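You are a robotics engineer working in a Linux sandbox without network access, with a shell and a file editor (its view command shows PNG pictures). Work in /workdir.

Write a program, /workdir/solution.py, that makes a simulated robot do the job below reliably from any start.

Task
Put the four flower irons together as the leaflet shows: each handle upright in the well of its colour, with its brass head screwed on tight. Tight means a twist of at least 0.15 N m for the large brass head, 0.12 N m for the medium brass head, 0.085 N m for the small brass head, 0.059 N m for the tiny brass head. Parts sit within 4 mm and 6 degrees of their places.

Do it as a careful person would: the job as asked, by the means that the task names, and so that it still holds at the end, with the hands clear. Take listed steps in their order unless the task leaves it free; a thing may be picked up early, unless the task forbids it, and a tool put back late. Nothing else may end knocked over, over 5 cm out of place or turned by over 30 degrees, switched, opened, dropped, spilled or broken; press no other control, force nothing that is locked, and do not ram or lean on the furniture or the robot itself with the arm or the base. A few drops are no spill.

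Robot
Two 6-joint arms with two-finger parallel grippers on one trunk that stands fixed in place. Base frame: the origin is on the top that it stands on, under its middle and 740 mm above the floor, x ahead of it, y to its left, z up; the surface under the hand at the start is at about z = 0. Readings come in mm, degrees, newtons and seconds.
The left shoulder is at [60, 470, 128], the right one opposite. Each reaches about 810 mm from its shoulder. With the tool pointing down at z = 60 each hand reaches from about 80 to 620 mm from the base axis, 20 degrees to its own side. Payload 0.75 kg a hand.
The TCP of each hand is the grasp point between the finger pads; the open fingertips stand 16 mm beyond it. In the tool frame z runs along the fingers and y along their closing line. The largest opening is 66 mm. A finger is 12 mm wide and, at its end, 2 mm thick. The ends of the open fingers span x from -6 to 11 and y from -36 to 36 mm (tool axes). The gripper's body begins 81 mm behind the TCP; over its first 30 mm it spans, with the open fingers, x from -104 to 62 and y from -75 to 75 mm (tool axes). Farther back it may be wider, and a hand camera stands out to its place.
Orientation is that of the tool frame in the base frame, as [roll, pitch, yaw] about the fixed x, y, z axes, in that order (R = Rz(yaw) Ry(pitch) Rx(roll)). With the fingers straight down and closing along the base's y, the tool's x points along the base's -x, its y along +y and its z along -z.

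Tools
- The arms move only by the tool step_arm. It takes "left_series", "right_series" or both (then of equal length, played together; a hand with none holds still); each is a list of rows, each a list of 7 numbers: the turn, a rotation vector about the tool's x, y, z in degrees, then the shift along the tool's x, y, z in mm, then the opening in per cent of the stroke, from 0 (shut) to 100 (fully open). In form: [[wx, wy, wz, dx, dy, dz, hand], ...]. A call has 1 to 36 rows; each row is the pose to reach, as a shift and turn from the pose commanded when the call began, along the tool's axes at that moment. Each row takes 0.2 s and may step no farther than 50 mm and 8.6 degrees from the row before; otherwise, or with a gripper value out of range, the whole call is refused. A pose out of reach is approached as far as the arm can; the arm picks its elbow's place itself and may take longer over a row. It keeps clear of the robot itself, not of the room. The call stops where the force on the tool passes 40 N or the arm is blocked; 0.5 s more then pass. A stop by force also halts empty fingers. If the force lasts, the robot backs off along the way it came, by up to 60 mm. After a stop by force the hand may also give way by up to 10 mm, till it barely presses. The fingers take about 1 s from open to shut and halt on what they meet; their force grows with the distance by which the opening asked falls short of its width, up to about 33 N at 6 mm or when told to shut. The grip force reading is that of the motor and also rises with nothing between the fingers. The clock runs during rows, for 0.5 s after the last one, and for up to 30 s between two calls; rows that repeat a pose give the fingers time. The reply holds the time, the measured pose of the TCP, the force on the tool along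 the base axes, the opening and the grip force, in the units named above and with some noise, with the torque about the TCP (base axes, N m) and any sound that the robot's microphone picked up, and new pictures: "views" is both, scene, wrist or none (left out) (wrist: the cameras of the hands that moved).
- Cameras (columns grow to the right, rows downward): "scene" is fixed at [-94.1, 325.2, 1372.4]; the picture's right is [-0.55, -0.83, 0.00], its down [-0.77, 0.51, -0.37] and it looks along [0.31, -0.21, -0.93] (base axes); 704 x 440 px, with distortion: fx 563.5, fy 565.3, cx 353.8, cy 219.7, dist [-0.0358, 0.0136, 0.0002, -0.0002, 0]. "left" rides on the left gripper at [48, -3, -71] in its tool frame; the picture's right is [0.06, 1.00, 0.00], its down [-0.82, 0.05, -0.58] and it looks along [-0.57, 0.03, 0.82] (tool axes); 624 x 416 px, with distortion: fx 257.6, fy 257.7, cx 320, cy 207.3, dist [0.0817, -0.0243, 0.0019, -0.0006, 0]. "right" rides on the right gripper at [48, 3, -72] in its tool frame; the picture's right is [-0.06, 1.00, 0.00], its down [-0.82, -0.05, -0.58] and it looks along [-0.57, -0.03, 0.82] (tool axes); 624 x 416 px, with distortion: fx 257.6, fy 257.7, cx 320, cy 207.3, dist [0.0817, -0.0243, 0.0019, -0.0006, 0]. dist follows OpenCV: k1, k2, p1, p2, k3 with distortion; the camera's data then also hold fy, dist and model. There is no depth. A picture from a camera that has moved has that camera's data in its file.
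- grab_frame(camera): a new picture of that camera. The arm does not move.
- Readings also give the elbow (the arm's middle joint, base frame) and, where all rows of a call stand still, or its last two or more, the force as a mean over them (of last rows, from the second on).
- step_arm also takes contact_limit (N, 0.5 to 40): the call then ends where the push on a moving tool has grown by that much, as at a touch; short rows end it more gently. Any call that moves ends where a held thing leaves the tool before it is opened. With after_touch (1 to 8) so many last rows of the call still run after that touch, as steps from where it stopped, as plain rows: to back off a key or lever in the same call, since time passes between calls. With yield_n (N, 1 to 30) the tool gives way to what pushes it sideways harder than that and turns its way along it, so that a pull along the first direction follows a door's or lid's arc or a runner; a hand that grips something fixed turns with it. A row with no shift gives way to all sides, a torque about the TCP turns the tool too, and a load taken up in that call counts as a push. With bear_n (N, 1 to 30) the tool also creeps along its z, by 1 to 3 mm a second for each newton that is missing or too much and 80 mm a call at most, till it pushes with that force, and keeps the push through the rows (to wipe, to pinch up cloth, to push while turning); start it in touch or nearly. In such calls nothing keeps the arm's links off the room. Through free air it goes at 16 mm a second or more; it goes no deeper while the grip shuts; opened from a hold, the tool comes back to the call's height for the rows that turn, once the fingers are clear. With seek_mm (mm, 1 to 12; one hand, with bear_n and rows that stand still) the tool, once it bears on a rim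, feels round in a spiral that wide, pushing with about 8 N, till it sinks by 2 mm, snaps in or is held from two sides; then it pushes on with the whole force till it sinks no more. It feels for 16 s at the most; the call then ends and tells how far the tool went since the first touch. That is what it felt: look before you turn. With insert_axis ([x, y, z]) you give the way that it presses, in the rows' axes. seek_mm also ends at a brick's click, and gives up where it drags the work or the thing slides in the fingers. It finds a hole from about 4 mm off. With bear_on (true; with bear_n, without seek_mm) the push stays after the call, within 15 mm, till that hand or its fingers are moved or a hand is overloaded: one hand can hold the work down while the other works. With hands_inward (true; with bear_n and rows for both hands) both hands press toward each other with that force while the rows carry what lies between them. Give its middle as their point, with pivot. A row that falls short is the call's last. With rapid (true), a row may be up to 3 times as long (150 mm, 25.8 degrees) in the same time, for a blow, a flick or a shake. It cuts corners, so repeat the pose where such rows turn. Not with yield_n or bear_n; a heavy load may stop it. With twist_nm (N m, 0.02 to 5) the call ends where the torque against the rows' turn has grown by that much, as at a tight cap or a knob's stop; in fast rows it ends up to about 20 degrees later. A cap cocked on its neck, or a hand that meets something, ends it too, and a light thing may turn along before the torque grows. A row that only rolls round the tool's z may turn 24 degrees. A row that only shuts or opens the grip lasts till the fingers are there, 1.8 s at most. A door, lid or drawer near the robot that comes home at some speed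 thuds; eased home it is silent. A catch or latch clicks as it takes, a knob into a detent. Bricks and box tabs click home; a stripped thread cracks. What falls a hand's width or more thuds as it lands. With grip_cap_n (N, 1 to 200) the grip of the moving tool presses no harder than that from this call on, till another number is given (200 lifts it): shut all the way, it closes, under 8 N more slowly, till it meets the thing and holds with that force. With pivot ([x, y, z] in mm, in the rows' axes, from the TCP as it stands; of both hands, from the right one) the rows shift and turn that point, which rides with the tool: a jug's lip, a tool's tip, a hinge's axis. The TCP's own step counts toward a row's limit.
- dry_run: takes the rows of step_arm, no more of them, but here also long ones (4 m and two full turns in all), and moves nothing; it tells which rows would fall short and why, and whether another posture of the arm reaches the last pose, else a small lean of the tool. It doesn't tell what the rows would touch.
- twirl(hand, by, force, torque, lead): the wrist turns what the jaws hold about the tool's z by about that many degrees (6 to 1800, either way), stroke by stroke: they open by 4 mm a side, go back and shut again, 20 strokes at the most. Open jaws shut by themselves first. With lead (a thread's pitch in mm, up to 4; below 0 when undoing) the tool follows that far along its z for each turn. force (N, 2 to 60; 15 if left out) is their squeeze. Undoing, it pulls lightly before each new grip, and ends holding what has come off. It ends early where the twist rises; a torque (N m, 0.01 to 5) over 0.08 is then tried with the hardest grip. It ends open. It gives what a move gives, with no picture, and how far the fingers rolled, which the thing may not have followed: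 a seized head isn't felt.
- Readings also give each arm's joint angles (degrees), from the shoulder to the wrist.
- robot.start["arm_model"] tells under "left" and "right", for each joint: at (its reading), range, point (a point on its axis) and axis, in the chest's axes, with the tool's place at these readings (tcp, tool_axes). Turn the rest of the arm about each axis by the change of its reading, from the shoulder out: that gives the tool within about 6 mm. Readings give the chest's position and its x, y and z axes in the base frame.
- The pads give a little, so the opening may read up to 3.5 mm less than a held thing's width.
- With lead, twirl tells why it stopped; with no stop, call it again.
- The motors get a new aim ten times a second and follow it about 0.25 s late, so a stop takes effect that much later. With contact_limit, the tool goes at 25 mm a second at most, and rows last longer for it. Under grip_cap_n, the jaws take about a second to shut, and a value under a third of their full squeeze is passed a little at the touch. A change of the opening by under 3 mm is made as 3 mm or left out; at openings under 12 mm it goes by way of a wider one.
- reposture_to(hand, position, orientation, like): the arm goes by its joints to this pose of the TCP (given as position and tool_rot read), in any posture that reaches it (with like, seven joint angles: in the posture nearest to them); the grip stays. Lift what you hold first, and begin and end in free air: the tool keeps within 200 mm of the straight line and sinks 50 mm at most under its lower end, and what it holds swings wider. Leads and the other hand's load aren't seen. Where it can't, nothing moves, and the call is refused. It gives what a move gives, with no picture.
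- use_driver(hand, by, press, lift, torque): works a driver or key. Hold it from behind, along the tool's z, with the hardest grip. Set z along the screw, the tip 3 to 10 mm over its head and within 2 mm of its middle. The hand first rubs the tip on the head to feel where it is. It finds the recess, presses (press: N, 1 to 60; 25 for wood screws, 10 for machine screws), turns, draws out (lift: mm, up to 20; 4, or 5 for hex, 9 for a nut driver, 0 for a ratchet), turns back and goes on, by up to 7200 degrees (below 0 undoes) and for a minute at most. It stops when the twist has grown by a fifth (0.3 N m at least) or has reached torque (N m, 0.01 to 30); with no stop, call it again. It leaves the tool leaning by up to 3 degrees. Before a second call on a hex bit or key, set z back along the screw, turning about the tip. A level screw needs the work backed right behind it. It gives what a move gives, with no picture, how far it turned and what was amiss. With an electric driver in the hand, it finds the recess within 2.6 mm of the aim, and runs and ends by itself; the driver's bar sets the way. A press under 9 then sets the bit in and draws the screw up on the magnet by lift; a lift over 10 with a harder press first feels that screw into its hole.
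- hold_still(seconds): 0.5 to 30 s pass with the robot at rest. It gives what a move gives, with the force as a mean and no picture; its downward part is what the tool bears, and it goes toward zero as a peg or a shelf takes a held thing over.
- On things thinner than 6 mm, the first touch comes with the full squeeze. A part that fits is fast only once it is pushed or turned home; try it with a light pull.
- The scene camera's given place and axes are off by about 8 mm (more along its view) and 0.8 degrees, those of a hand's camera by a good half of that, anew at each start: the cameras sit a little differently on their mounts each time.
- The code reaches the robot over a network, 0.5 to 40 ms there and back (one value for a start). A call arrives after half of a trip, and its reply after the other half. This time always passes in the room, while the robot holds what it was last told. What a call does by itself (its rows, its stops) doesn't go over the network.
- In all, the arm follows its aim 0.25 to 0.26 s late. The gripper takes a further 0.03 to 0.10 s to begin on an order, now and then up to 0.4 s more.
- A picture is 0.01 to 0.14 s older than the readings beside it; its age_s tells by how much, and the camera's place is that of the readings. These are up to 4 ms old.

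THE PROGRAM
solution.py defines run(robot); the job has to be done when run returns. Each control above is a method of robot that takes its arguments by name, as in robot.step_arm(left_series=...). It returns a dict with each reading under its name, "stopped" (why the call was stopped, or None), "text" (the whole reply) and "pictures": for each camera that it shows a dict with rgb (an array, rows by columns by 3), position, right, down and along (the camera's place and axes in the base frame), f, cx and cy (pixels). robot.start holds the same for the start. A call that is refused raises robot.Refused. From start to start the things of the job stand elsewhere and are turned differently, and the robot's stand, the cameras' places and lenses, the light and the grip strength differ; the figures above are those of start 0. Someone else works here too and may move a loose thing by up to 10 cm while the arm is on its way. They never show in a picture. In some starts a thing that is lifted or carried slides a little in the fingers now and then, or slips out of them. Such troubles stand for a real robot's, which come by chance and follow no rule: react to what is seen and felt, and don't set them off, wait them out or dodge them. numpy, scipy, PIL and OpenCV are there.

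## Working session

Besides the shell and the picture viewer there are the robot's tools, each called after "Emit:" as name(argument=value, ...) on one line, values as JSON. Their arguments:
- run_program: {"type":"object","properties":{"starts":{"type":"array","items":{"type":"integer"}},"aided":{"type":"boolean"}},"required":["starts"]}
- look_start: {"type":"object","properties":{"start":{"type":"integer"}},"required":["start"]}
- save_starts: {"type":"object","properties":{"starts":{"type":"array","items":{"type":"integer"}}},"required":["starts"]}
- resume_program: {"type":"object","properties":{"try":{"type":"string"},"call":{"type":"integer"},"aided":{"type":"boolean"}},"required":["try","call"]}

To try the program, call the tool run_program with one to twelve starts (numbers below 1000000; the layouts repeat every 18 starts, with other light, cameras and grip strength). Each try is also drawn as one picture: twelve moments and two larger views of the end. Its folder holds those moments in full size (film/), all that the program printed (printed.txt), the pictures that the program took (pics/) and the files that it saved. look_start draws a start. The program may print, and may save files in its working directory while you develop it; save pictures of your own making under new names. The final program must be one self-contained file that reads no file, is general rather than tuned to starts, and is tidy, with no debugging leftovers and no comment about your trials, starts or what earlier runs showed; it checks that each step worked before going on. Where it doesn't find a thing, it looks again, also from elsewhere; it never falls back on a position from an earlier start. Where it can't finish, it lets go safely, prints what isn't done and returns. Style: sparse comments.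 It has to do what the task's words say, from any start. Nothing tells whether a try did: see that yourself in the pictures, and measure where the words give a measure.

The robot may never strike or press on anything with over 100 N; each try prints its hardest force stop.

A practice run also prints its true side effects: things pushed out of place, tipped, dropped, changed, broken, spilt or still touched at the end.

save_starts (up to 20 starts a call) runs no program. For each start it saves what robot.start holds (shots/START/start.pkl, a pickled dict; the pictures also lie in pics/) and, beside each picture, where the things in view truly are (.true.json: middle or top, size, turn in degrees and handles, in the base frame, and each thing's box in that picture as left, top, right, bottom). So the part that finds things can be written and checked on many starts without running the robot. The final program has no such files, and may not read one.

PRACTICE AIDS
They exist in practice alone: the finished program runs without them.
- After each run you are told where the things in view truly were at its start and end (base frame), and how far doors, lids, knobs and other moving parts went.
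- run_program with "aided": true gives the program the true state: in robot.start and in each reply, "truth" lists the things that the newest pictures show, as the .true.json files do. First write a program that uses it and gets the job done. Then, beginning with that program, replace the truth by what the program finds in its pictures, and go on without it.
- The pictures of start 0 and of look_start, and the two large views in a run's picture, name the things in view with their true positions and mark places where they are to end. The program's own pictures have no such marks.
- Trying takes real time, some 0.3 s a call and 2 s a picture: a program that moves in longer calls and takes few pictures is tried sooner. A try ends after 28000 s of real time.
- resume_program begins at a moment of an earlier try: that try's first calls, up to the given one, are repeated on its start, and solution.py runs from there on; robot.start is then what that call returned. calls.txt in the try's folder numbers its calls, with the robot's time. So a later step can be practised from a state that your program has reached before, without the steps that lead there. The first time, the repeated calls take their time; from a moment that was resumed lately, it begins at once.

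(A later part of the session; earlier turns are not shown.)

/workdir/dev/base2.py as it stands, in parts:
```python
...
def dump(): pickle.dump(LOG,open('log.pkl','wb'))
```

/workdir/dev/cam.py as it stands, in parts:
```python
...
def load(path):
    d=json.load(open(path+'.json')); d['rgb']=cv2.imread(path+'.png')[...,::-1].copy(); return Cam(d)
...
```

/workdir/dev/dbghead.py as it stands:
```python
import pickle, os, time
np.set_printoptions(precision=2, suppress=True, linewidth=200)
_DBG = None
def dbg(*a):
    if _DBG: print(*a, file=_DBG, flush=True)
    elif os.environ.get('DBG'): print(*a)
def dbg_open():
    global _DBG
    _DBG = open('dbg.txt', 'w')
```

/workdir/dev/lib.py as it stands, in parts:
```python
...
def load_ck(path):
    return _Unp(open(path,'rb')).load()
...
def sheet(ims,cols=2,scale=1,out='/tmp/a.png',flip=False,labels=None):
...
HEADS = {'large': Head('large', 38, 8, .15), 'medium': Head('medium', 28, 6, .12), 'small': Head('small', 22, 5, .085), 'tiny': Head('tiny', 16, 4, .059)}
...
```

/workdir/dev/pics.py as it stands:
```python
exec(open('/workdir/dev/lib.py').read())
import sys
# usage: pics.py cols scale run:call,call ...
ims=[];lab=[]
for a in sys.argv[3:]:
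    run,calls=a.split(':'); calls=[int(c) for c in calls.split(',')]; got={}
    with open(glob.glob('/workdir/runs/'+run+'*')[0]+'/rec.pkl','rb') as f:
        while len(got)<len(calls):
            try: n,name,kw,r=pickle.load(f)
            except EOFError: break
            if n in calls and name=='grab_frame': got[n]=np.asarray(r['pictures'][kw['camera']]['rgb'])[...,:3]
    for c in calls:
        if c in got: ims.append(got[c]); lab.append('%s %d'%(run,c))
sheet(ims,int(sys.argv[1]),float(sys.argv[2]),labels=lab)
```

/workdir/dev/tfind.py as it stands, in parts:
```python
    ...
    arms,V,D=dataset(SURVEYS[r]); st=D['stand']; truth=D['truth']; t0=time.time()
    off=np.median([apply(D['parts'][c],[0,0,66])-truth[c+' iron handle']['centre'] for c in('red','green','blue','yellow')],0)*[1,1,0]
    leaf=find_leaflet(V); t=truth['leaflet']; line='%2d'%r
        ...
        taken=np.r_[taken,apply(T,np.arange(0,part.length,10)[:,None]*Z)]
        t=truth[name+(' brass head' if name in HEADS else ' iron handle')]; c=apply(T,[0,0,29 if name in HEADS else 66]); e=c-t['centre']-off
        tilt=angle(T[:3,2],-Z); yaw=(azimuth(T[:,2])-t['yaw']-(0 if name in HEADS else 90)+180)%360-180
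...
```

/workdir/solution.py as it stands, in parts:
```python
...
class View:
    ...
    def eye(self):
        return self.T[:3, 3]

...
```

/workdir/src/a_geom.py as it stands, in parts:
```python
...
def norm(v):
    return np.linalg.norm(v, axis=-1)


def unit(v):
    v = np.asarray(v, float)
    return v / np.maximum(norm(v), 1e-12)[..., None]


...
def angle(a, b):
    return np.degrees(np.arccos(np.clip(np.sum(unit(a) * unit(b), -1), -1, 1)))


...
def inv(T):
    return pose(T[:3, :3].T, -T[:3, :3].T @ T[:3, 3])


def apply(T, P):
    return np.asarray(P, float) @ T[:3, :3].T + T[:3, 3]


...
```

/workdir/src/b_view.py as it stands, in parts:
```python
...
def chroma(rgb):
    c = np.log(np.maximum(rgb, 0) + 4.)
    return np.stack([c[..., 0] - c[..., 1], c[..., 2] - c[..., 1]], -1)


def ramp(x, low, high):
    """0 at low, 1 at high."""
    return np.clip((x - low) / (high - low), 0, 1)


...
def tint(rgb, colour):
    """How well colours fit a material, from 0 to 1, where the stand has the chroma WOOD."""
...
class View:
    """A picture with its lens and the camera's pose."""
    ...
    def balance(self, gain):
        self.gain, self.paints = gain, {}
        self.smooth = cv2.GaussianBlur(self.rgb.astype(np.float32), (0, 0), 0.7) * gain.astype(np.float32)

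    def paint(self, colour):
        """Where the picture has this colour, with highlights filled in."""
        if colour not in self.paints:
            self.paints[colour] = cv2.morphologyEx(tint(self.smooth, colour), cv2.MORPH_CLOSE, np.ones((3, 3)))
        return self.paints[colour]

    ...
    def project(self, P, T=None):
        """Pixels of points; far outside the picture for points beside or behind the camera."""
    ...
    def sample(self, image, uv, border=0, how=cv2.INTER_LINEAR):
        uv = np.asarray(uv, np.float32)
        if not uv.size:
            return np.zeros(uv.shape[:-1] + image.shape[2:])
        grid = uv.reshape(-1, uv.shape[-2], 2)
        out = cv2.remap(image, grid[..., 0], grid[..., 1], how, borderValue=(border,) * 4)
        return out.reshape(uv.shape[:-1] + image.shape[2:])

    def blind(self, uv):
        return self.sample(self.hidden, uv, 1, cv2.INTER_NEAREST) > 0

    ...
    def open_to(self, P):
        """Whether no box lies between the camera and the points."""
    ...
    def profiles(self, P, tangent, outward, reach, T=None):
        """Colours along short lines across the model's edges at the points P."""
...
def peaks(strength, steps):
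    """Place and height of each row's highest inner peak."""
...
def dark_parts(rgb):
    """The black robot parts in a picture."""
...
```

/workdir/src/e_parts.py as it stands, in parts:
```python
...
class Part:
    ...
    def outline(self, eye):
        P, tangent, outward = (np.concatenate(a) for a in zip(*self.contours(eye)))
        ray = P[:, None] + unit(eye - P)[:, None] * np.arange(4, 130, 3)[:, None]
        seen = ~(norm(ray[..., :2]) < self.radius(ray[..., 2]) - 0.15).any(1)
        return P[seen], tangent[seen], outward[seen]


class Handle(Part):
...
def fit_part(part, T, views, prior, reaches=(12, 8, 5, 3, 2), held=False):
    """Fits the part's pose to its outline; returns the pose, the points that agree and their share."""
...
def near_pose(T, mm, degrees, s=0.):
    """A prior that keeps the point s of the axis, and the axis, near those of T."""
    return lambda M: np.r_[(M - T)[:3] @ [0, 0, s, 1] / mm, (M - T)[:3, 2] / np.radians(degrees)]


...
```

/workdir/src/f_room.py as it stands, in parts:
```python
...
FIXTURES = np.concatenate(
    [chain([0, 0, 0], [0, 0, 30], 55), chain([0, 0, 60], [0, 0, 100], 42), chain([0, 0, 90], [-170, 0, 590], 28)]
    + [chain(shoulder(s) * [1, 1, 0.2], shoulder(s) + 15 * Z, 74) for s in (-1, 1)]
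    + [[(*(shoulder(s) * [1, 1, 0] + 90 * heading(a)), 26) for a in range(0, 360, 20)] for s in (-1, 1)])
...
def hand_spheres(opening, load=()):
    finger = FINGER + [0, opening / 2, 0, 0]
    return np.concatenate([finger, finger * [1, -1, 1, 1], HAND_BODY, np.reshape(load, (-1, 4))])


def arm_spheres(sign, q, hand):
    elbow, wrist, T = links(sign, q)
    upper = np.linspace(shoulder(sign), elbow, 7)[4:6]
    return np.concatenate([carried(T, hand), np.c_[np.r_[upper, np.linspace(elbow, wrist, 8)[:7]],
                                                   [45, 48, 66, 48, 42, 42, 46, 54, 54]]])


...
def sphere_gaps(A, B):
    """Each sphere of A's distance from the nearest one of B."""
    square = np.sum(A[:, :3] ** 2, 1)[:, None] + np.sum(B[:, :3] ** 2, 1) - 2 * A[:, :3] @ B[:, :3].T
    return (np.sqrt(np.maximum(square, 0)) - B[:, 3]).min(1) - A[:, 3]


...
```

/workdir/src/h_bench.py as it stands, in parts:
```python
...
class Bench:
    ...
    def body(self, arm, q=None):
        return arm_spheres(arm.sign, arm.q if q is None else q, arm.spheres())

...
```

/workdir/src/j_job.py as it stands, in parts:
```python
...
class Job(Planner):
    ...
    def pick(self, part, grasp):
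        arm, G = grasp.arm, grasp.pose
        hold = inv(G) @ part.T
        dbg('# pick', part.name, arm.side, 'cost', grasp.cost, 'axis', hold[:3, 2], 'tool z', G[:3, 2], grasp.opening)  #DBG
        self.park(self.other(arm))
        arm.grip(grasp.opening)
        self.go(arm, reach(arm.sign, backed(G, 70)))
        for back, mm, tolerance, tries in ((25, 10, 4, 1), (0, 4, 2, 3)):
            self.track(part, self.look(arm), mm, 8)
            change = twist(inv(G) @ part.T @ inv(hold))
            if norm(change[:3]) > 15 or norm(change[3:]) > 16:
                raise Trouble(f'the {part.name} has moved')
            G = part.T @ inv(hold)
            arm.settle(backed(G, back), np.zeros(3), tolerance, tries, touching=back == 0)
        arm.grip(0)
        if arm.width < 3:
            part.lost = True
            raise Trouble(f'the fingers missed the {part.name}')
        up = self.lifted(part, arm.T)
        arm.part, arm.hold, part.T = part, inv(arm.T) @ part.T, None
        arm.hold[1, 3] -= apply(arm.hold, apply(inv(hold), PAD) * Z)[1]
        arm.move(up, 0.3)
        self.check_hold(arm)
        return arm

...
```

```bash
cd /workdir; export OMP_NUM_THREADS=1; for s in 22 23 24; do grep -B6 '^# lean' runs/028_start$s/dbg.txt | grep 'call\|refit\|lean' | cut -c1-130 | sed "s/^/$s /" | head -16; done; grep -h '^# pick' runs/028_start2[0123]/dbg.txt | grep head | cut -c1-130
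```

```text
22 === checkpoint step call 199
22    [call 201 picture {'camera': 'left'}]
22       refit large head 10 shift [ 0.97  1.26 -3.06] axis [-2.12 -1.74  0.07] 27 0.75
22 # lean red handle [ 0.97  1.26 -0.  ]
22 === checkpoint step call 380
22    [call 382 picture {'camera': 'left'}]
22       refit medium head 10 shift [ 1.13  0.37 -2.74] axis [-1.26 -0.02  0.01] 23 0.64
22       refit medium head 26 shift [ 1.04  0.41 -2.87] axis [-1.52 -0.06  0.02] 22 0.61
22 # lean green handle [ 1.13  0.37 -0.  ]
22 === checkpoint step call 524
22    [call 526 picture {'camera': 'right'}]
22       refit small head 10 shift [ 1.34 -0.27 -3.06] axis [-0.45 -0.    0.  ] 32 0.89
22 # lean blue handle [ 1.34 -0.27 -0.  ]
22 === checkpoint step call 704
22    [call 706 picture {'camera': 'right'}]
22       refit tiny head 10 shift [ 1.43 -0.97 -1.75] axis [-0.01  0.    0.  ] 28 0.78
23 === checkpoint step call 218
23    [call 220 picture {'camera': 'left'}]
23       refit large head 10 shift [ 0.65 -1.2  -2.98] axis [1.73 0.31 0.03] 29 0.81
23 # lean red handle [ 0.65 -1.2  -0.  ]
23 === checkpoint step call 370
23    [call 372 picture {'camera': 'left'}]
23       refit medium head 10 shift [ 0.48 -0.64 -2.73] axis [-0.03  0.01  0.  ] 29 0.81
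23 # lean green handle [ 0.48 -0.64 -0.  ]
23 === checkpoint step call 518
23    [call 520 picture {'camera': 'right'}]
23       refit small head 10 shift [-0.88 -0.88 -2.73] axis [-0.01  0.01  0.  ] 33 0.92
23 # lean blue handle [-0.88 -0.88 -0.  ]
23 === checkpoint step call 840
23    [call 842 picture {'camera': 'right'}]
23       refit tiny head 10 shift [-2.33  0.05 -1.4 ] axis [ 0. -0.  0.] 31 0.86
23 # lean yellow handle [-2.33  0.05 -0.  ]
24 === checkpoint step call 337
24    [call 339 picture {'camera': 'left'}]
24       refit large head 10 shift [ 0.72 -0.87  0.42] axis [-0.   -0.01  0.  ] 20 0.56
24       refit large head 26 shift [ 0.66 -0.68  0.79] axis [0.02 0.04 0.  ] 18 0.5
24 # lean red handle [ 0.72 -0.87  0.  ]
24 === checkpoint step call 611
24    [call 613 picture {'camera': 'left'}]
24       refit small head 10 shift [-0.3  -0.98 -1.41] axis [0.   0.06 0.  ] 17 0.47
24       refit small head 26 shift [-0.53 -0.85 -0.38] axis [-17.45  -0.18   2.72] 22 0.35
24 # lean blue handle [-0.53 -0.85 -0.  ]
24 === checkpoint step call 703
24    [call 705 picture {'camera': 'left'}]
24       refit large head 10 shift [ 0.22 -0.19 -3.21] axis [-0.01 -0.    0.  ] 31 0.86
24 # lean red handle [ 0.22 -0.19 -0.  ]
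# pick small head right cost 10.016838141443515 axis [0.98 0.   0.17] tool z [ 0.34 -0.02 -0.94] 21.0
# pick large head right cost 0.7097140050256523 axis [-0.98 -0.    0.17] tool z [ 0.02 -0.03 -1.  ] 60.0
# pick medium head right cost 0.33472338539359275 axis [-0.98  0.    0.17] tool z [-0.01  0.02 -1.  ] 50.0
# pick small head left cost 3.561124500405028 axis [-0.98  0.    0.17] tool z [ 0.13 -0.06 -0.99] 35.0
# pick large head right cost 0.8255386324126528 axis [-0.98 -0.    0.17] tool z [ 0.02  0.02 -1.  ] 60.0
# pick medium head right cost 0.5664245174397406 axis [-0.98  0.    0.17] tool z [ 0.01 -0.03 -1.  ] 50.0
# pick large head right cost 1.5559217963248084 axis [-0.98 -0.    0.17] tool z [-0.01  0.14 -0.99] 60.0
# pick medium head right cost 0.7158957137419033 axis [-0.98  0.    0.17] tool z [ 0.   -0.01 -1.  ] 50.0
# pick small head right cost 1.8654066454042402 axis [-0.98  0.    0.17] tool z [ 0.01  0.02 -1.  ] 44.0
# pick tiny head right cost 1.2382987264608782 axis [-0.91 -0.    0.42] tool z [-0.7   0.58 -0.42] 38.0
# pick large head right cost 3.5081171376105003 axis [-0.98  0.    0.17] tool z [-0.02  0.03 -1.  ] 33.0
# pick large head right cost 0.3371242843691817 axis [-0.98 -0.    0.17] tool z [ 0.   -0.02 -1.  ] 60.0
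# pick medium head right cost 4.543356991941783 axis [-1.    0.   -0.09] tool z [ 0.35  0.07 -0.93] 41.0
# pick small head right cost 0.5203633807272845 axis [-0.98  0.    0.17] tool z [-0.01 -0.04 -1.  ] 44.0
# pick tiny head right cost 0.8143568001505515 axis [-0.34 -0.    0.94] tool z [-0.23 -0.25 -0.94] 38.0
# pick tiny head right cost 1.4010276037155625 axis [-0.98 -0.    0.17] tool z [ 0.09  0.07 -0.99] 38.0
# pick tiny head right cost 1.0908437080194184 axis [-0.98  0.    0.17] tool z [-0.05 -0.1  -0.99] 38.0
```

```bash
cd /workdir; export OMP_NUM_THREADS=1; cat > /tmp/t2.py <<'E'
import pickle,glob,re,collections
C=collections.Counter(); ex={}
for p in sorted(glob.glob('/workdir/runs/*/rec.pkl')):
    with open(p,'rb') as f:
        while True:
            try: rec=pickle.load(f)
            except Exception: break
            r=rec[-1]
            if not isinstance(r,dict): continue
            for l in str(r.get('text','')).split('\n'):
                k=re.sub(r'[-+]?\d+\.?\d*','N',l); k=re.sub('left|right','S',k)[:110]
                C[k]+=1; ex.setdefault(k,(p.split('/')[3],rec[0],l[:330]))
for k,c in C.most_common():
    if not re.match(r'(S_|t:|chest|truth|picture|S:)',k): print(c,ex[k])
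E
timeout 550 python3 /tmp/t2.py | head -50
```

```text
5171 ('007_start0', 1, "left joints allow a turn about the tool's z of: [180.0, -160.0]")
1918 ('007_start0', 4, 'taken')
1361 ('026_start0', 434, 'stops so far: 1, the hardest at 45 N')
23 ('021_start0', 79, 'stops so far: 1')
16 ('014_start0', 429, 'stopped in row 4 (right hand): the held thing left the tool; the commanded pose is now the measured one')
12 ('026_start0', 434, 'stopped in row 6 (right hand): the force on the tool passed its limit at 45 N (the readings are from after the stop); the commanded pose is now the measured one')
8 ('012_start0', 120, 'the right tool went since the first touch: [-3.3, 0.4, -9.0]')
7 ('011_start0', 135, 'fingers rolled: 150.0')
7 ('011_start0', 135, 'strokes: 2')
6 ('028_start23', 657, 'right hand out of reach, approached as far as the arm can: row 3 (row 3: the arm would meet the other arm; short by 4.0 mm and 0.0 degrees)')
5 ('028_start19', 1211, "right hand out of reach, approached as far as the arm can: row 2 (row 2: the arm would meet the robot's body; short by 11.0 mm and 0.0 degrees)")
4 ('021_start0', 79, 'stopped in row 5 (right hand): the arm was blocked; the commanded pose is now the measured one')
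3 ('011_start0', 135, 'heard: thud')
2 ('011_start0', 135, 'stopped: the grip shut on nothing')
2 ('011_start0', 138, 'stopped: the jaws are shut, and hold nothing')
2 ('012_start0', 120, 'stopped in row 5 (right hand): it sank and bears again, or is held from two sides; the commanded pose is now the measured one')
1 ('008_start0', 57, "left hand out of reach, approached as far as the arm can: row 1 (row 1: the arm can't take that pose from this posture; short by 0.0 mm and 3.0 degrees)")
1 ('012_start0', 129, 'stopped: it turns too hard, or the strokes slip, at about 0.14 N m')
1 ('015_start0', 848, 'stopped: the twist at the wrist rose to the torque asked for')
1 ('028_start23', 678, 'right hand out of reach, approached as far as the arm can: row 6 (row 6: joint 4 at its end (1 is at the shoulder); short by 3.0 mm and 3.0 degrees)')
```

```bash
cd /workdir; export OMP_NUM_THREADS=1; cat > /tmp/t3.py <<'E'
exec(open('/workdir/dev/lib.py').read())
for run,ck in (('028_start23',None),('028_start19',None)):
    job=load_ck(sorted(glob.glob('runs/%s/ck_step*'%run))[0])[0]
    with open('runs/%s/rec.pkl'%run,'rb') as f:
        while True:
            try: n,name,kw,r=pickle.load(f)
            except EOFError: break
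            if 'left_position' in r: job.arms[0].latest.update(r)
            for l in r.get('text','').split('\n'):
                if 'out of reach' in l:
                    a,b=job.arms
                    A=arm_spheres(a.sign,a.motors,hand_spheres(a.width)); B=arm_spheres(b.sign,b.motors,hand_spheres(b.width))
                    g=sphere_gaps(job.body(a),job.body(b)); g2=sphere_gaps(A,B); i=g2.argmin(); j=sphere_gaps(B,A).argmin()
                    print(run,n,l[:5],l[55:170],'gap true %.0f motors %.0f'%(g.min(),g2.min()),i,j,len(A),'fix %.0f'%sphere_gaps(B,FIXTURES).min(),b.q)
E
python3 /tmp/t3.py; python3 dev/pics.py 2 1 028_start24:613,339 028_start22:382 028_start23:520; grep -n '^#' runs/028_start23/dbg.txt | grep -v 'checked\|stroke' | tail -32 | cut -c1-150
```

```text
1507:#      tip [-26.94   2.24  57.96] F [-0.1  1.9 -2. ]
1527:# TROUBLE the right arm stopped: it fell short
1528:# lay down tiny head [ 351.55 -276.9    19.8 ]
1542:# pick tiny head right cost 1.4010276037155625 axis [-0.98 -0.    0.17] tool z [ 0.09  0.07 -0.99] 38.0
1579:# TROUBLE the right arm stopped: stopped in row 3 (right hand): the held thing left the tool; the commanded pose is now the measured one
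1594:# pick tiny head right cost 1.0908437080194184 axis [-0.98  0.    0.17] tool z [-0.05 -0.1  -0.99] 38.0
1612:# set cost 1.375925177339281 tool z [-0.17  0.97 -0.17]
1613:# steady yellow handle left cost 2.457596789720967 tool z [ 0.91 -0.16 -0.37]
1644:#   gauge [-1.   -0.6  11.17] bore [ 286.51 -125.44  143.17] clues 6 [0.28 0.22 0.69 0.13 0.57 0.32] axis [-0.01  0.01 -1.  ] TRUE [-0.36  0.45 1
1651:#      tip [-0.99 -0.91  3.03] F [-0.9 -1.  -0.4]
1653:#      tip [-0.22  1.17 -5.04] F [ 0.3 -0.6  3.8]
1654:#      tip [-0.22  1.17 -5.04] F [ 0.3 -0.6  3.8]
1655:#      tip [-0.22  1.17 -5.04] F [ 0.3 -0.6  3.8]
1657:#      tip [ 0.63  2.67 -6.41] F [-0.3 -0.8  7.3]
1659:#      tip [ 0.57  2.15 -7.22] F [3.9 4.4 4.6]
1661:#      tip [-2.69 -0.19  4.38] F [-0.3 -0.6 -4.8]
1676:#   gauge [5.32 0.82 7.56] bore [ 283.49 -125.26  147.19] clues 6 [-0.75  0.04  2.01  0.22  1.64  0.94] axis [ 0.04  0.01 -1.  ] TRUE [2.68 1.56 
1689:#   gauge [ 0.17 -0.23 11.15] bore [ 285.04 -125.07  149.46] clues 6 [0.39 0.05 1.14 0.21 0.96 0.57] axis [ 0.01  0.01 -1.  ] TRUE [-1.57  0.36  
1694:#      tip [-0.73 -0.39  2.89] F [-1.2 -0.2  1.7]
1696:#      tip [ 2.04  1.73 -2.95] F [ 0.4 -0.5  6.2]
1698:#      tip [-0.11  1.22 -3.86] F [ 0.1 -0.1  5.7]
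1700:#      tip [ 4.34  1.88 -4.34] F [-0.2  0.3  5.2]
1702:#      tip [ 5.14  2.66 -4.77] F [ 0.  -0.5  8.9]
1704:#      tip [ 5.9   2.52 -5.86] F [1.7 1.  7. ]
1706:#      tip [ 3.49 -0.13  0.76] F [ 0.  -0.1 -9.2]
1714:# confirm tiny head (array([-0.95,  3.14, -0.76]), np.float64(1.9441690208748053))
1716:# tighten tiny head right cost 1.903944672311506 tool z [-0. -0. -1.]
1717:# steady yellow handle left cost 3.281565527801618 tool z [ 0.91 -0.33 -0.26]
1848:# lean yellow handle [-2.33  0.05 -0.  ]
1855:# lean red handle [-0.03  0.88 -0.  ]
1862:# lean green handle [ 0.42 -0.69 -0.  ]
1869:# lean blue handle [-0.63 -0.71 -0.  ]Traceback (most recent call last):
  File "/tmp/t3.py", line 3, in <module>
    job=load_ck(sorted(glob.glob('runs/%s/ck_step*'%run))[0])[0]
        ~~~~~~~^^^^^^^^^^^^^^^^^^^^^^^^^^^^^^^^^^^^^^^^^^^^^^
  File "<string>", line 13, in load_ck
  File "dbgtail", line 21, in find_class
AttributeError: Can't get attribute 'Refused' on <module '__main__' from '/tmp/t3.py'>
```

View /tmp/a.png

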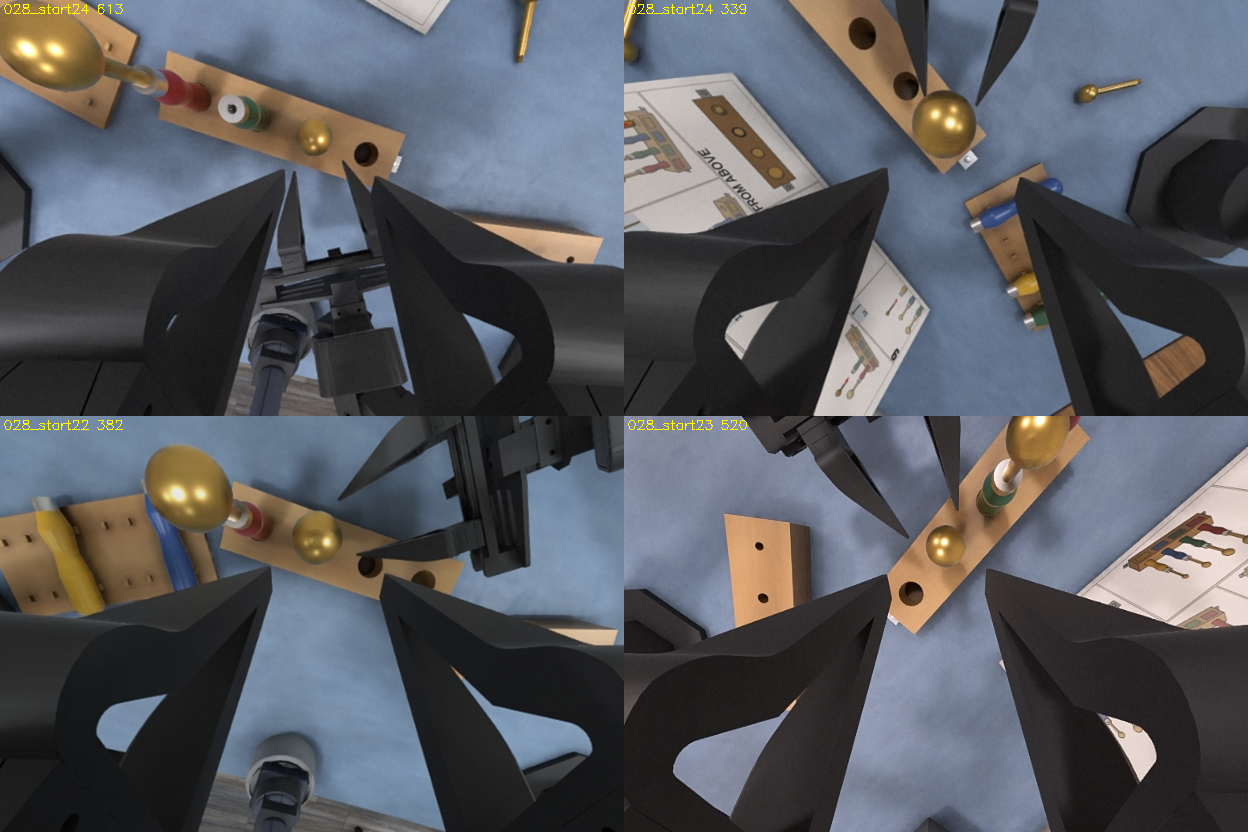

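```bash
cd /workdir; export OMP_NUM_THREADS=1; echo 'class Refused(Exception): pass' >> dev/lib.py
cat > dev/replay.py <<'E'
# replays a recorded run with its own program, and dumps the arguments of every refit
import sys, os, pickle, types, copy, numpy as np
run=os.path.abspath(sys.argv[1]); os.makedirs('/tmp/rp%d'%os.getpid(),exist_ok=True); os.chdir('/tmp/rp%d'%os.getpid())
G={'__name__':'sol'}; exec(compile(open(run+'/solution.py').read(),'sol','exec'),G)
f=open(run+'/rec.pkl','rb')
class Refused(Exception): pass
class End(BaseException): pass
class R:
    Refused=Refused
    def __init__(s): s.start=pickle.load(f)[3]; s.n=0; s.truth={}
    def __getattr__(s,name):
        def g(**kw):
            try: n,nm,k,r=pickle.load(f)
            except EOFError: raise End
            if nm!=name: print('diverged at',n); raise End
            s.n=n
            for t in r.get('truth') or []: s.truth[t['name']]=t
            return r
        return g
robot=R(); G['wrap']=lambda r:r; G['checkpoint']=lambda *a:None; G['_ROBOT']=robot
out=open(run+'/fits.pkl','wb'); old=G['refit']
def refit(part,T,views,mm,degrees,held=False,starts=(np.eye(4),)):
    res=old(part,T,views,mm,degrees,held,starts); fr=sys._getframe(1); L=fr.f_locals
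    V=[dict(rgb=v.rgb,T=v.T,K=v.K,dist=v.dist,gain=v.gain,boxes=v.boxes,tool=v.tool) for v in views]
    pickle.dump(dict(n=robot.n,caller=fr.f_code.co_name,part=part.name,T=T,views=V,mm=mm,degrees=degrees,held=held,starts=starts,res=res,truth=dict(robot.truth),stand=L['self'].stand),out)
    return res
G['refit']=refit
try: G['run'](robot)
except End: pass
print(run,'to call',robot.n)
E
(for s in 19 21 23; do python3 dev/replay.py runs/028_start$s | tail -1; done > /tmp/o1 2>&1 &) ; for s in 24 22 20; do timeout 190 python3 dev/replay.py runs/028_start$s | tail -1; done; cat /tmp/o1; python3 /tmp/t3.py
```

```text
/workdir/runs/028_start24 to call 740
/workdir/runs/028_start22 to call 714
/workdir/runs/028_start20 to call 415
/workdir/runs/028_start19 to call 1243
/workdir/runs/028_start21 to call 412
028_start23 657 right an: row 3 (row 3: the arm would meet the other arm; short by 4.0 mm and 0.0 degrees) gap true -17 motors -26 115 101 130 fix 70 [  88.09   -3.76  133.29 -100.33   73.58   65.43]
028_start23 658 right an: row 1 (row 1: the arm would meet the other arm; short by 1.0 mm and 3.0 degrees) gap true -17 motors -26 115 101 130 fix 70 [  88.09   -3.76  133.29 -100.33   73.48   65.53]
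028_start23 668 right an: row 12 (row 12: the arm would meet the other arm; short by 4.0 mm and 3.0 degrees) gap true -12 motors -25 116 25 130 fix 70 [  91.69   -4.86  136.39 -108.83   77.88   56.73]
028_start23 671 right an: row 1 (row 1: the arm would meet the other arm; short by 6.0 mm and 0.0 degrees) gap true -14 motors -24 116 31 130 fix 70 [  91.29   -4.56  136.69 -108.83   76.98   56.53]
028_start23 675 right an: row 3 (row 3: the arm would meet the other arm; short by 4.0 mm and 0.0 degrees) gap true -14 motors -24 116 31 130 fix 70 [  91.19   -4.26  136.39 -108.43   77.08   55.83]
028_start23 676 right an: row 1 (row 1: the arm would meet the other arm; short by 0.0 mm and 3.0 degrees) gap true -14 motors -24 116 31 130 fix 70 [  91.19   -4.26  136.39 -108.43   77.08   55.93]
028_start23 678 right an: row 6 (row 6: joint 4 at its end (1 is at the shoulder); short by 3.0 mm and 3.0 degrees) gap true 39 motors 27 116 25 130 fix 71 [  65.49  -28.66  146.19 -171.93   35.98   96.13]
028_start19 1211 right an: row 2 (row 2: the arm would meet the robot's body; short by 11.0 mm and 0.0 degrees) gap true 567 motors 570 108 116 130 fix 17 [ 98.65 -15.67 149.4  -15.41  67.51  56.55]
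028_start19 1225 right an: row 5 (row 5: the arm would meet the robot's body; short by 6.0 mm and 0.0 degrees) gap true 564 motors 567 108 116 130 fix 17 [ 91.85 -24.47 147.8  -11.51  72.71  48.55]
028_start19 1227 right an: row 3 (row 3: the arm would meet the robot's body; short by 9.0 mm and 0.0 degrees) gap true 561 motors 565 108 116 130 fix 20 [ 91.55 -23.47 145.9  -11.61  77.41  48.75]
028_start19 1232 right an: row 5 (row 5: the arm would meet the robot's body; short by 8.0 mm and 0.0 degrees) gap true 567 motors 571 108 116 130 fix 14 [ 91.35 -24.27 149.8  -11.41  67.81  48.15]
028_start19 1234 right an: row 1 (row 1: the arm would meet the robot's body; short by 8.0 mm and 0.0 degrees) gap true 567 motors 571 108 116 130 fix 14 [ 91.25 -24.27 149.8  -11.41  67.81  48.05]
```

```bash
cd /workdir; export OMP_NUM_THREADS=1; cat /tmp/o1; cat > dev/fits.py <<'E'
exec(open('/workdir/dev/lib.py').read())
PARTS={p.name:p for p in [Handle(c) for c in('red','green','blue','yellow')]+list(HEADS.values())}
def mkview(d):
    v=View.__new__(View); v.rgb=d['rgb']; v.K=d['K']; v.dist=d['dist']; v.T=d['T']; v.tool=d['tool']; v.balance(np.ones(3)); v.hidden=dark_parts(v.smooth); v.balance(d['gain']); v.boxes=d['boxes']; return v
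def tname(n): return n.replace(' head',' brass head').replace(' handle',' iron handle')
def samples(runs):
    for run in runs:
        with open(run+'/fits.pkl','rb') as f:
            while True:
                try: s=pickle.load(f)
                except EOFError: break
                s['run']=run.split('/')[-1]; s['p']=PARTS[s['part']]; yield s
def error(s,T):
    p=s['p']; W=s['views'][0]['tool']@T if s['caller']=='check_hold' else T
    t=s['truth'].get(tname(s['part'])); c=apply(W,(29.3 if isinstance(p,Head) else 66)*Z)
    tilt=angle(W[:3,2],-Z if isinstance(p,Head) else Z)
    return c-t['centre'], tilt-t['tilt']
E
cat > /tmp/t4.py <<'E'
exec(open('/workdir/dev/fits.py').read())
import collections
C=collections.defaultdict(list)
for s in samples(sorted(glob.glob('runs/028_*'))):
    e0=error(s,s['T']); e=None if s['res'] is None else error(s,s['res'])
    C[s['run'][-2:],s['caller']].append((norm(e0[0]),e0[1],-1 if e is None else norm(e[0]),0 if e is None else e[1]))
for k,v in C.items():
    v=np.array(v); print(k,len(v),'none',(v[:,2]<0).sum(),'far',(v[:,2]>18).sum(),'tilt>6',(abs(v[:,3])>6).sum(),'median',np.median(v[v[:,2]>=0,2]).round(1))
E
python3 /tmp/t4.py
```

```text
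/workdir/runs/028_start19 to call 1243
/workdir/runs/028_start21 to call 412
('19', 'track') 52 none 9 far 2 tilt>6 5 median 3.4
('19', 'check_hold') 80 none 0 far 20 tilt>6 46 median 12.0
('19', 'place_handle') 4 none 1 far 0 tilt>6 0 median 3.1
('19', 'confirm') 6 none 1 far 0 tilt>6 0 median 5.6
('19', 'steady') 10 none 3 far 0 tilt>6 0 median 2.8
('19', 'gauge') 110 none 33 far 0 tilt>6 9 median 2.5
('19', 'seen_in_place') 5 none 1 far 0 tilt>6 0 median 2.6
('19', 'lean_of') 7 none 1 far 0 tilt>6 0 median 3.8
('20', 'track') 10 none 0 far 0 tilt>6 0 median 7.1
('20', 'check_hold') 11 none 0 far 0 tilt>6 1 median 7.3
('20', 'place_handle') 2 none 0 far 0 tilt>6 0 median 6.6
('20', 'confirm') 4 none 0 far 0 tilt>6 0 median 6.1
('20', 'steady') 5 none 0 far 0 tilt>6 0 median 7.3
('20', 'gauge') 4 none 0 far 0 tilt>6 0 median 6.8
('20', 'lean_of') 4 none 0 far 0 tilt>6 0 median 4.9
('21', 'track') 10 none 0 far 0 tilt>6 0 median 3.0
('21', 'check_hold') 14 none 0 far 0 tilt>6 0 median 3.0
('21', 'place_handle') 3 none 0 far 0 tilt>6 0 median 4.1
('21', 'confirm') 4 none 0 far 0 tilt>6 0 median 4.2
('21', 'steady') 4 none 0 far 0 tilt>6 0 median 1.7
('21', 'gauge') 8 none 0 far 0 tilt>6 0 median 2.6
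('21', 'lean_of') 3 none 0 far 0 tilt>6 0 median 3.8
('22', 'track') 16 none 0 far 0 tilt>6 0 median 4.3
('22', 'check_hold') 29 none 0 far 0 tilt>6 1 median 4.9
('22', 'place_handle') 6 none 0 far 0 tilt>6 0 median 4.5
('22', 'confirm') 8 none 0 far 0 tilt>6 0 median 5.5
('22', 'steady') 8 none 0 far 0 tilt>6 0 median 5.1
('22', 'gauge') 22 none 0 far 0 tilt>6 0 median 4.3
('22', 'lean_of') 11 none 0 far 0 tilt>6 1 median 5.0
('23', 'track') 18 none 0 far 0 tilt>6 0 median 3.1
('23', 'check_hold') 30 none 0 far 1 tilt>6 7 median 5.1
('23', 'place_handle') 9 none 0 far 0 tilt>6 0 median 3.5
('23', 'confirm') 7 none 0 far 0 tilt>6 0 median 4.2
('23', 'steady') 7 none 0 far 0 tilt>6 0 median 6.0
('23', 'gauge') 15 none 2 far 0 tilt>6 1 median 5.4
('23', 'lean_of') 6 none 0 far 0 tilt>6 0 median 4.7
('24', 'track') 38 none 12 far 8 tilt>6 5 median 11.0
('24', 'check_hold') 22 none 1 far 2 tilt>6 2 median 9.0
('24', 'place_handle') 4 none 0 far 0 tilt>6 0 median 9.1
('24', 'confirm') 6 none 0 far 0 tilt>6 0 median 8.1
('24', 'steady') 7 none 0 far 0 tilt>6 0 median 9.6
('24', 'gauge') 6 none 0 far 0 tilt>6 0 median 9.8
('24', 'lean_of') 5 none 0 far 1 tilt>6 1 median 9.6
```

```bash
cd /workdir; export OMP_NUM_THREADS=1; cat > /tmp/t5.py <<'E'
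exec(open('/workdir/dev/fits.py').read())
ims=[]
for s in samples(['runs/028_start24','runs/028_start22']):
    if s['caller']=='lean_of' and (s['run'][-2:],s['n']) in(('24',613),('24',339),('22',382)):
        v=mkview(s['views'][0]); uv=v.project(s['res'][:3,3]); c=lambda im: cv2.getRectSubPix(im.astype(np.float32),(90,90),tuple(map(float,uv)))
        t=chroma(v.smooth); hue=t[...,0]+.42*t[...,1]
        ims+=[c(v.rgb),c(np.clip(128+hue*600,0,255)),c(np.clip(255+t[...,1]*230,0,255)),c(v.paint('brass')*255),c(v.smooth.max(-1))]
        y=int(uv[1]); x=int(uv[0])
        if s['n']==613:
            for k in range(x+10,x+24): print(k-x,v.smooth[y,k].round(0),t[y,k].round(2),hue[y,k].round(2))
sheet(ims,5,2.7)
E
python3 /tmp/t5.py
```

```text
10 [249. 233. 157.] [ 0.07 -0.39] -0.09
11 [236. 205. 125.] [ 0.14 -0.48] -0.07
12 [213. 176.  98.] [ 0.19 -0.57] -0.05
13 [192. 153.  82.] [ 0.22 -0.61] -0.04
14 [174. 137.  72.] [ 0.23 -0.62] -0.03
15 [157. 123.  66.] [ 0.23 -0.61] -0.02
16 [142. 112.  62.] [ 0.22 -0.57] -0.02
17 [127. 102.  60.] [ 0.21 -0.51] -0.01
18 [115.  94.  59.] [ 0.19 -0.44] 0.01
19 [110.  91.  62.] [ 0.19 -0.37] 0.03
20 [116.  94.  68.] [ 0.2  -0.31] 0.07
21 [125. 100.  73.] [ 0.22 -0.3 ] 0.09
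22 [130. 102.  73.] [ 0.23 -0.32] 0.1
23 [132. 103.  72.] [ 0.24 -0.34] 0.1
```

View /tmp/a.png

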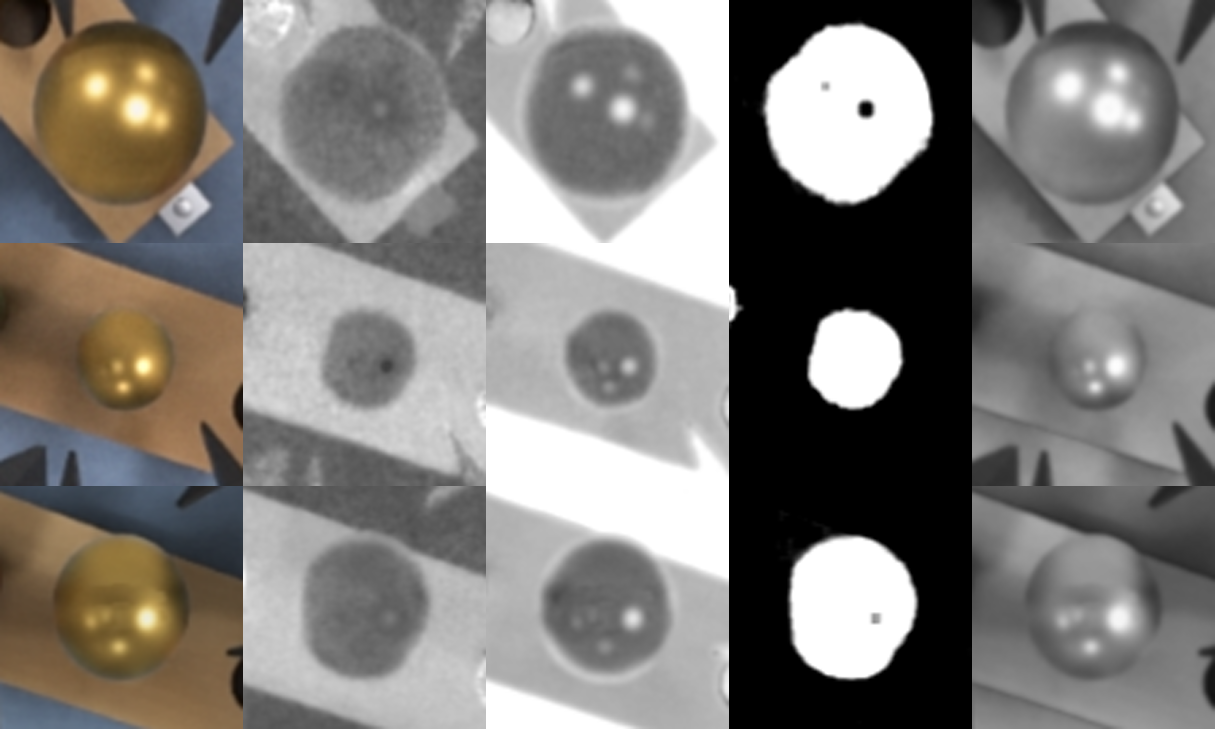

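```bash
cd /workdir; export OMP_NUM_THREADS=1; cat > /tmp/t6.py <<'E'
exec(open('/workdir/dev/fits.py').read())
import sys
S=[]
for s in samples(sorted(glob.glob('runs/028_*'))):
    if s['res'] is None: 
        e=error(s,s['T']); 
        if norm(e[0])<14 and abs(e[1])<6: s['res']=s['T']
        else: continue
    e=error(s,s['res'])
    if norm(e[0])<14 and abs(e[1])<5 and not (s['run'][-2:]=='19' and s['caller'] in('gauge','check_hold') and 200<s['n']<680):
        s['views']=[mkview(d) for d in s['views']]
        for v in s['views']: v.rgb=v.rgb[:,:,:1]
        S.append(s)
        del s['truth']
S=S[::2]
def make(hw,k,th):
  def part_edges(view, part, T, reach, held):
    camera = inv(T) @ view.T
    P, tangent, outward = part.outline(camera[:3, 3])
    uv, n, steps, colours, _ = view.profiles(P, tangent, outward, reach + 2.5, camera)
    painted = tint(colours, part.colour) > 0.5
    if painted.sum() < 10:
        return P[:0], uv[:0], n[:0], len(P)
    tone = chroma(colours)
    d = tone - np.median(tone[painted], 0)
    if part.colour in('brass','yellow') and hw: d = d @ [[hw,0],[hw*.42,1]]
    foreign = np.minimum(norm(d), 0.9)
    if part.colour == 'brass':
        foreign *= 1 - ramp(colours[..., 0], 190, 230) * ramp(colours[..., 0] - colours[..., 2], 5, 20)
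    total = np.cumsum(foreign, 1)
    inside, outside = (total[:, 5:-7] - total[:, :-12]) / 5, (total[:, 11:-1] - total[:, 6:-6]) / 5
    offset, height = peaks((outside - inside) * ramp(-inside, -0.65, -0.4), steps[6:-6])
    near = view.sample(view.smooth, uv[:, None] + (offset[:, None] + np.arange(-2, 2.1, 0.5))[..., None] * n[:, None])
    shade = unit(near[:, :1])
    near = near - (1-k) * shade * np.sum(near * shade, -1, keepdims=True)
    contrast = near[:, -1] - near[:, 0]
    level = np.clip(np.sum((near - near[:, :1]) * contrast[:, None], -1) / (norm(contrast) ** 2 + 1)[:, None], 0, 1)
    found = uv + (offset + 2.25 - 0.5 * level.sum(1))[:, None] * n
    inner = (found > 4).all(1) & (found < np.array(view.rgb.shape[1::-1]) - 5).all(1)
    open_view = inner & (held | ~view.blind(found + 1.5 * n) & view.open_to(apply(T, P)))
    ok = open_view & (height > th)
    return P[ok], found[ok], n[ok], open_view.sum()
  return part_edges
print(len(S))
for cfg in eval(sys.argv[1]):
    part_edges=make(*cfg); R=collections.defaultdict(list)
    for s in S:
        T,a,sh=fit_part(s['p'],s['res'],s['views'],near_pose(s['T'],s['mm'],s['degrees'],s['p'].middle),(3,2),s['held'])
        r=fit_part.last[1]; R[s['caller'][:7],s['part'][-4:]].append((sh,np.median(abs(r)) if len(r) else 1))
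    print(cfg,' '.join('%s/%s %.2f %.2f %.2f|'%(*k,np.min(np.array(v)[:,0]),np.mean(np.array(v)[:,0]),np.mean(np.array(v)[:,1])) for k,v in sorted(R.items())))
E
python3 /tmp/t6.py '[(0,1,.12),(2.5,1,.12),(2.5,.4,.12),(2.5,.2,.12),(2.5,.1,.12),(3.5,.2,.14),(2,.25,.1)]'
```

```text
233
(0, 1, 0.12) check_h/head 0.43 0.82 0.32| check_h/ndle 0.52 0.72 0.26| confirm/head 0.81 0.89 0.32| confirm/ndle 0.91 0.97 0.22| gauge/head 0.52 0.81 0.22| gauge/ndle 0.47 0.67 0.35| lean_of/head 0.39 0.69 0.43| place_h/ndle 0.83 0.94 0.15| seen_in/ndle 0.82 0.84 0.24| steady/ndle 0.76 0.95 0.18| track/head 0.75 0.93 0.37| track/ndle 0.96 1.00 0.17|
(2.5, 1, 0.12) check_h/head 0.42 0.83 0.33| check_h/ndle 0.52 0.70 0.27| confirm/head 0.84 0.91 0.32| confirm/ndle 0.91 0.97 0.23| gauge/head 0.48 0.81 0.25| gauge/ndle 0.44 0.63 0.37| lean_of/head 0.44 0.76 0.36| place_h/ndle 0.83 0.94 0.15| seen_in/ndle 0.82 0.84 0.24| steady/ndle 0.76 0.94 0.19| track/head 0.61 0.92 0.40| track/ndle 0.96 1.00 0.17|
(2.5, 0.4, 0.12) check_h/head 0.42 0.82 0.37| check_h/ndle 0.52 0.69 0.27| confirm/head 0.80 0.90 0.35| confirm/ndle 0.91 0.98 0.24| gauge/head 0.52 0.82 0.22| gauge/ndle 0.47 0.62 0.37| lean_of/head 0.44 0.71 0.51| place_h/ndle 0.18 0.90 0.15| seen_in/ndle 0.83 0.84 0.25| steady/ndle 0.80 0.95 0.19| track/head 0.65 0.91 0.38| track/ndle 0.96 1.00 0.17|
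(2.5, 0.2, 0.12) check_h/head 0.46 0.81 0.40| check_h/ndle 0.54 0.69 0.28| confirm/head 0.78 0.89 0.35| confirm/ndle 0.83 0.96 0.26| gauge/head 0.48 0.80 0.23| gauge/ndle 0.45 0.62 0.37| lean_of/head 0.39 0.67 0.57| place_h/ndle 0.14 0.89 0.18| seen_in/ndle 0.83 0.84 0.25| steady/ndle 0.81 0.96 0.19| track/head 0.67 0.91 0.38| track/ndle 0.96 1.00 0.18|
(2.5, 0.1, 0.12) check_h/head 0.44 0.79 0.42| check_h/ndle 0.54 0.69 0.28| confirm/head 0.79 0.87 0.35| confirm/ndle 0.83 0.96 0.25| gauge/head 0.48 0.77 0.24| gauge/ndle 0.45 0.62 0.36| lean_of/head 0.39 0.65 0.62| place_h/ndle 0.14 0.88 0.20| seen_in/ndle 0.83 0.84 0.25| steady/ndle 0.65 0.95 0.19| track/head 0.63 0.90 0.37| track/ndle 0.96 1.00 0.18|
(3.5, 0.2, 0.14) check_h/head 0.53 0.78 0.37| check_h/ndle 0.51 0.66 0.28| confirm/head 0.67 0.86 0.32| confirm/ndle 0.81 0.96 0.27| gauge/head 0.48 0.80 0.23| gauge/ndle 0.33 0.55 0.37| lean_of/head 0.44 0.67 0.57| place_h/ndle 0.14 0.88 0.19| seen_in/ndle 0.83 0.84 0.25| steady/ndle 0.78 0.94 0.21| track/head 0.56 0.91 0.38| track/ndle 0.96 1.00 0.19|
(2, 0.25, 0.1) check_h/head 0.44 0.82 0.39| check_h/ndle 0.58 0.71 0.28| confirm/head 0.80 0.89 0.37| confirm/ndle 0.85 0.97 0.25| gauge/head 0.52 0.81 0.23| gauge/ndle 0.48 0.65 0.37| lean_of/head 0.39 0.68 0.58| place_h/ndle 0.12 0.89 0.17| seen_in/ndle 0.83 0.84 0.25| steady/ndle 0.88 0.97 0.18| track/head 0.69 0.91 0.38| track/ndle 0.96 1.00 0.18|
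```

```bash
cd /workdir; export OMP_NUM_THREADS=1; cat > dev/jumps.py <<'E'
import pickle,glob,sys,numpy as np
for run in sys.argv[1:]:
    last={}
    with open(run+'/rec.pkl','rb') as f:
        while True:
            try: n,name,kw,r=pickle.load(f)
            except EOFError: break
            if 'left_position' in r: P=[np.array(r[s+'_position']) for s in('left','right')]
            for t in r.get('truth') or []:
                c=np.array(t['centre']); d=min(np.linalg.norm(c-p) for p in P)
                if t['name'] in last:
                    n0,c0,d0,t0=last[t['name']]
                    if np.linalg.norm(c-c0)>6 and (d>75 or d0>75) and not (t['tilt']<8 and c[2]>70 and c0[2]>70): print(run[-7:],n0,n,t['name'],c0,'->',c,t['tilt'],'yaw',t0['yaw'],t['yaw'],'hand %.0f %.0f'%(d0,d))
                last[t['name']]=(n,c,d,t)
E
python3 dev/jumps.py runs/028_start{19,20,21,22,23,24} runs/026* runs/025* runs/024*| cut -c1-150 | head -70
```

```text
start19 70 71 large brass head [ 425. -278.   71.] -> [ 467. -227.   13.] 79 yaw 66.0 -17.0 hand 9 162
start19 170 171 large brass head [347. 118. 127.] -> [329. -30.  63.] 79 yaw -166.0 -17.0 hand 13 163
start19 700 701 large brass head [ 148. -202.   37.] -> [  94. -284.   13.] 79 yaw 4.0 -51.0 hand 37 136
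start19 701 702 large brass head [  94. -284.   13.] -> [ 115. -328.   13.] 79 yaw -51.0 144.0 hand 136 192
start19 1140 1141 yellow iron handle [241. 357.  85.] -> [256. 353.  22.] 90 yaw -89.0 -89.0 hand 15 164
start19 1203 1204 yellow iron handle [253. 360.  76.] -> [213. 353.  22.] 90 yaw -77.0 -92.0 hand 58 120
start24 71 72 small brass head [138. 237.  88.] -> [ 93. 270.   8.] 83 yaw -120.0 -117.0 hand 32 86
start24 196 197 large brass head [290. 162. 186.] -> [399.  36.  13.] 79 yaw -57.0 72.0 hand 124 277
start24 446 447 yellow iron handle [106. 142.  14.] -> [ 34. 124.  14.] 90 yaw -65.0 -61.0 hand 84 55
```

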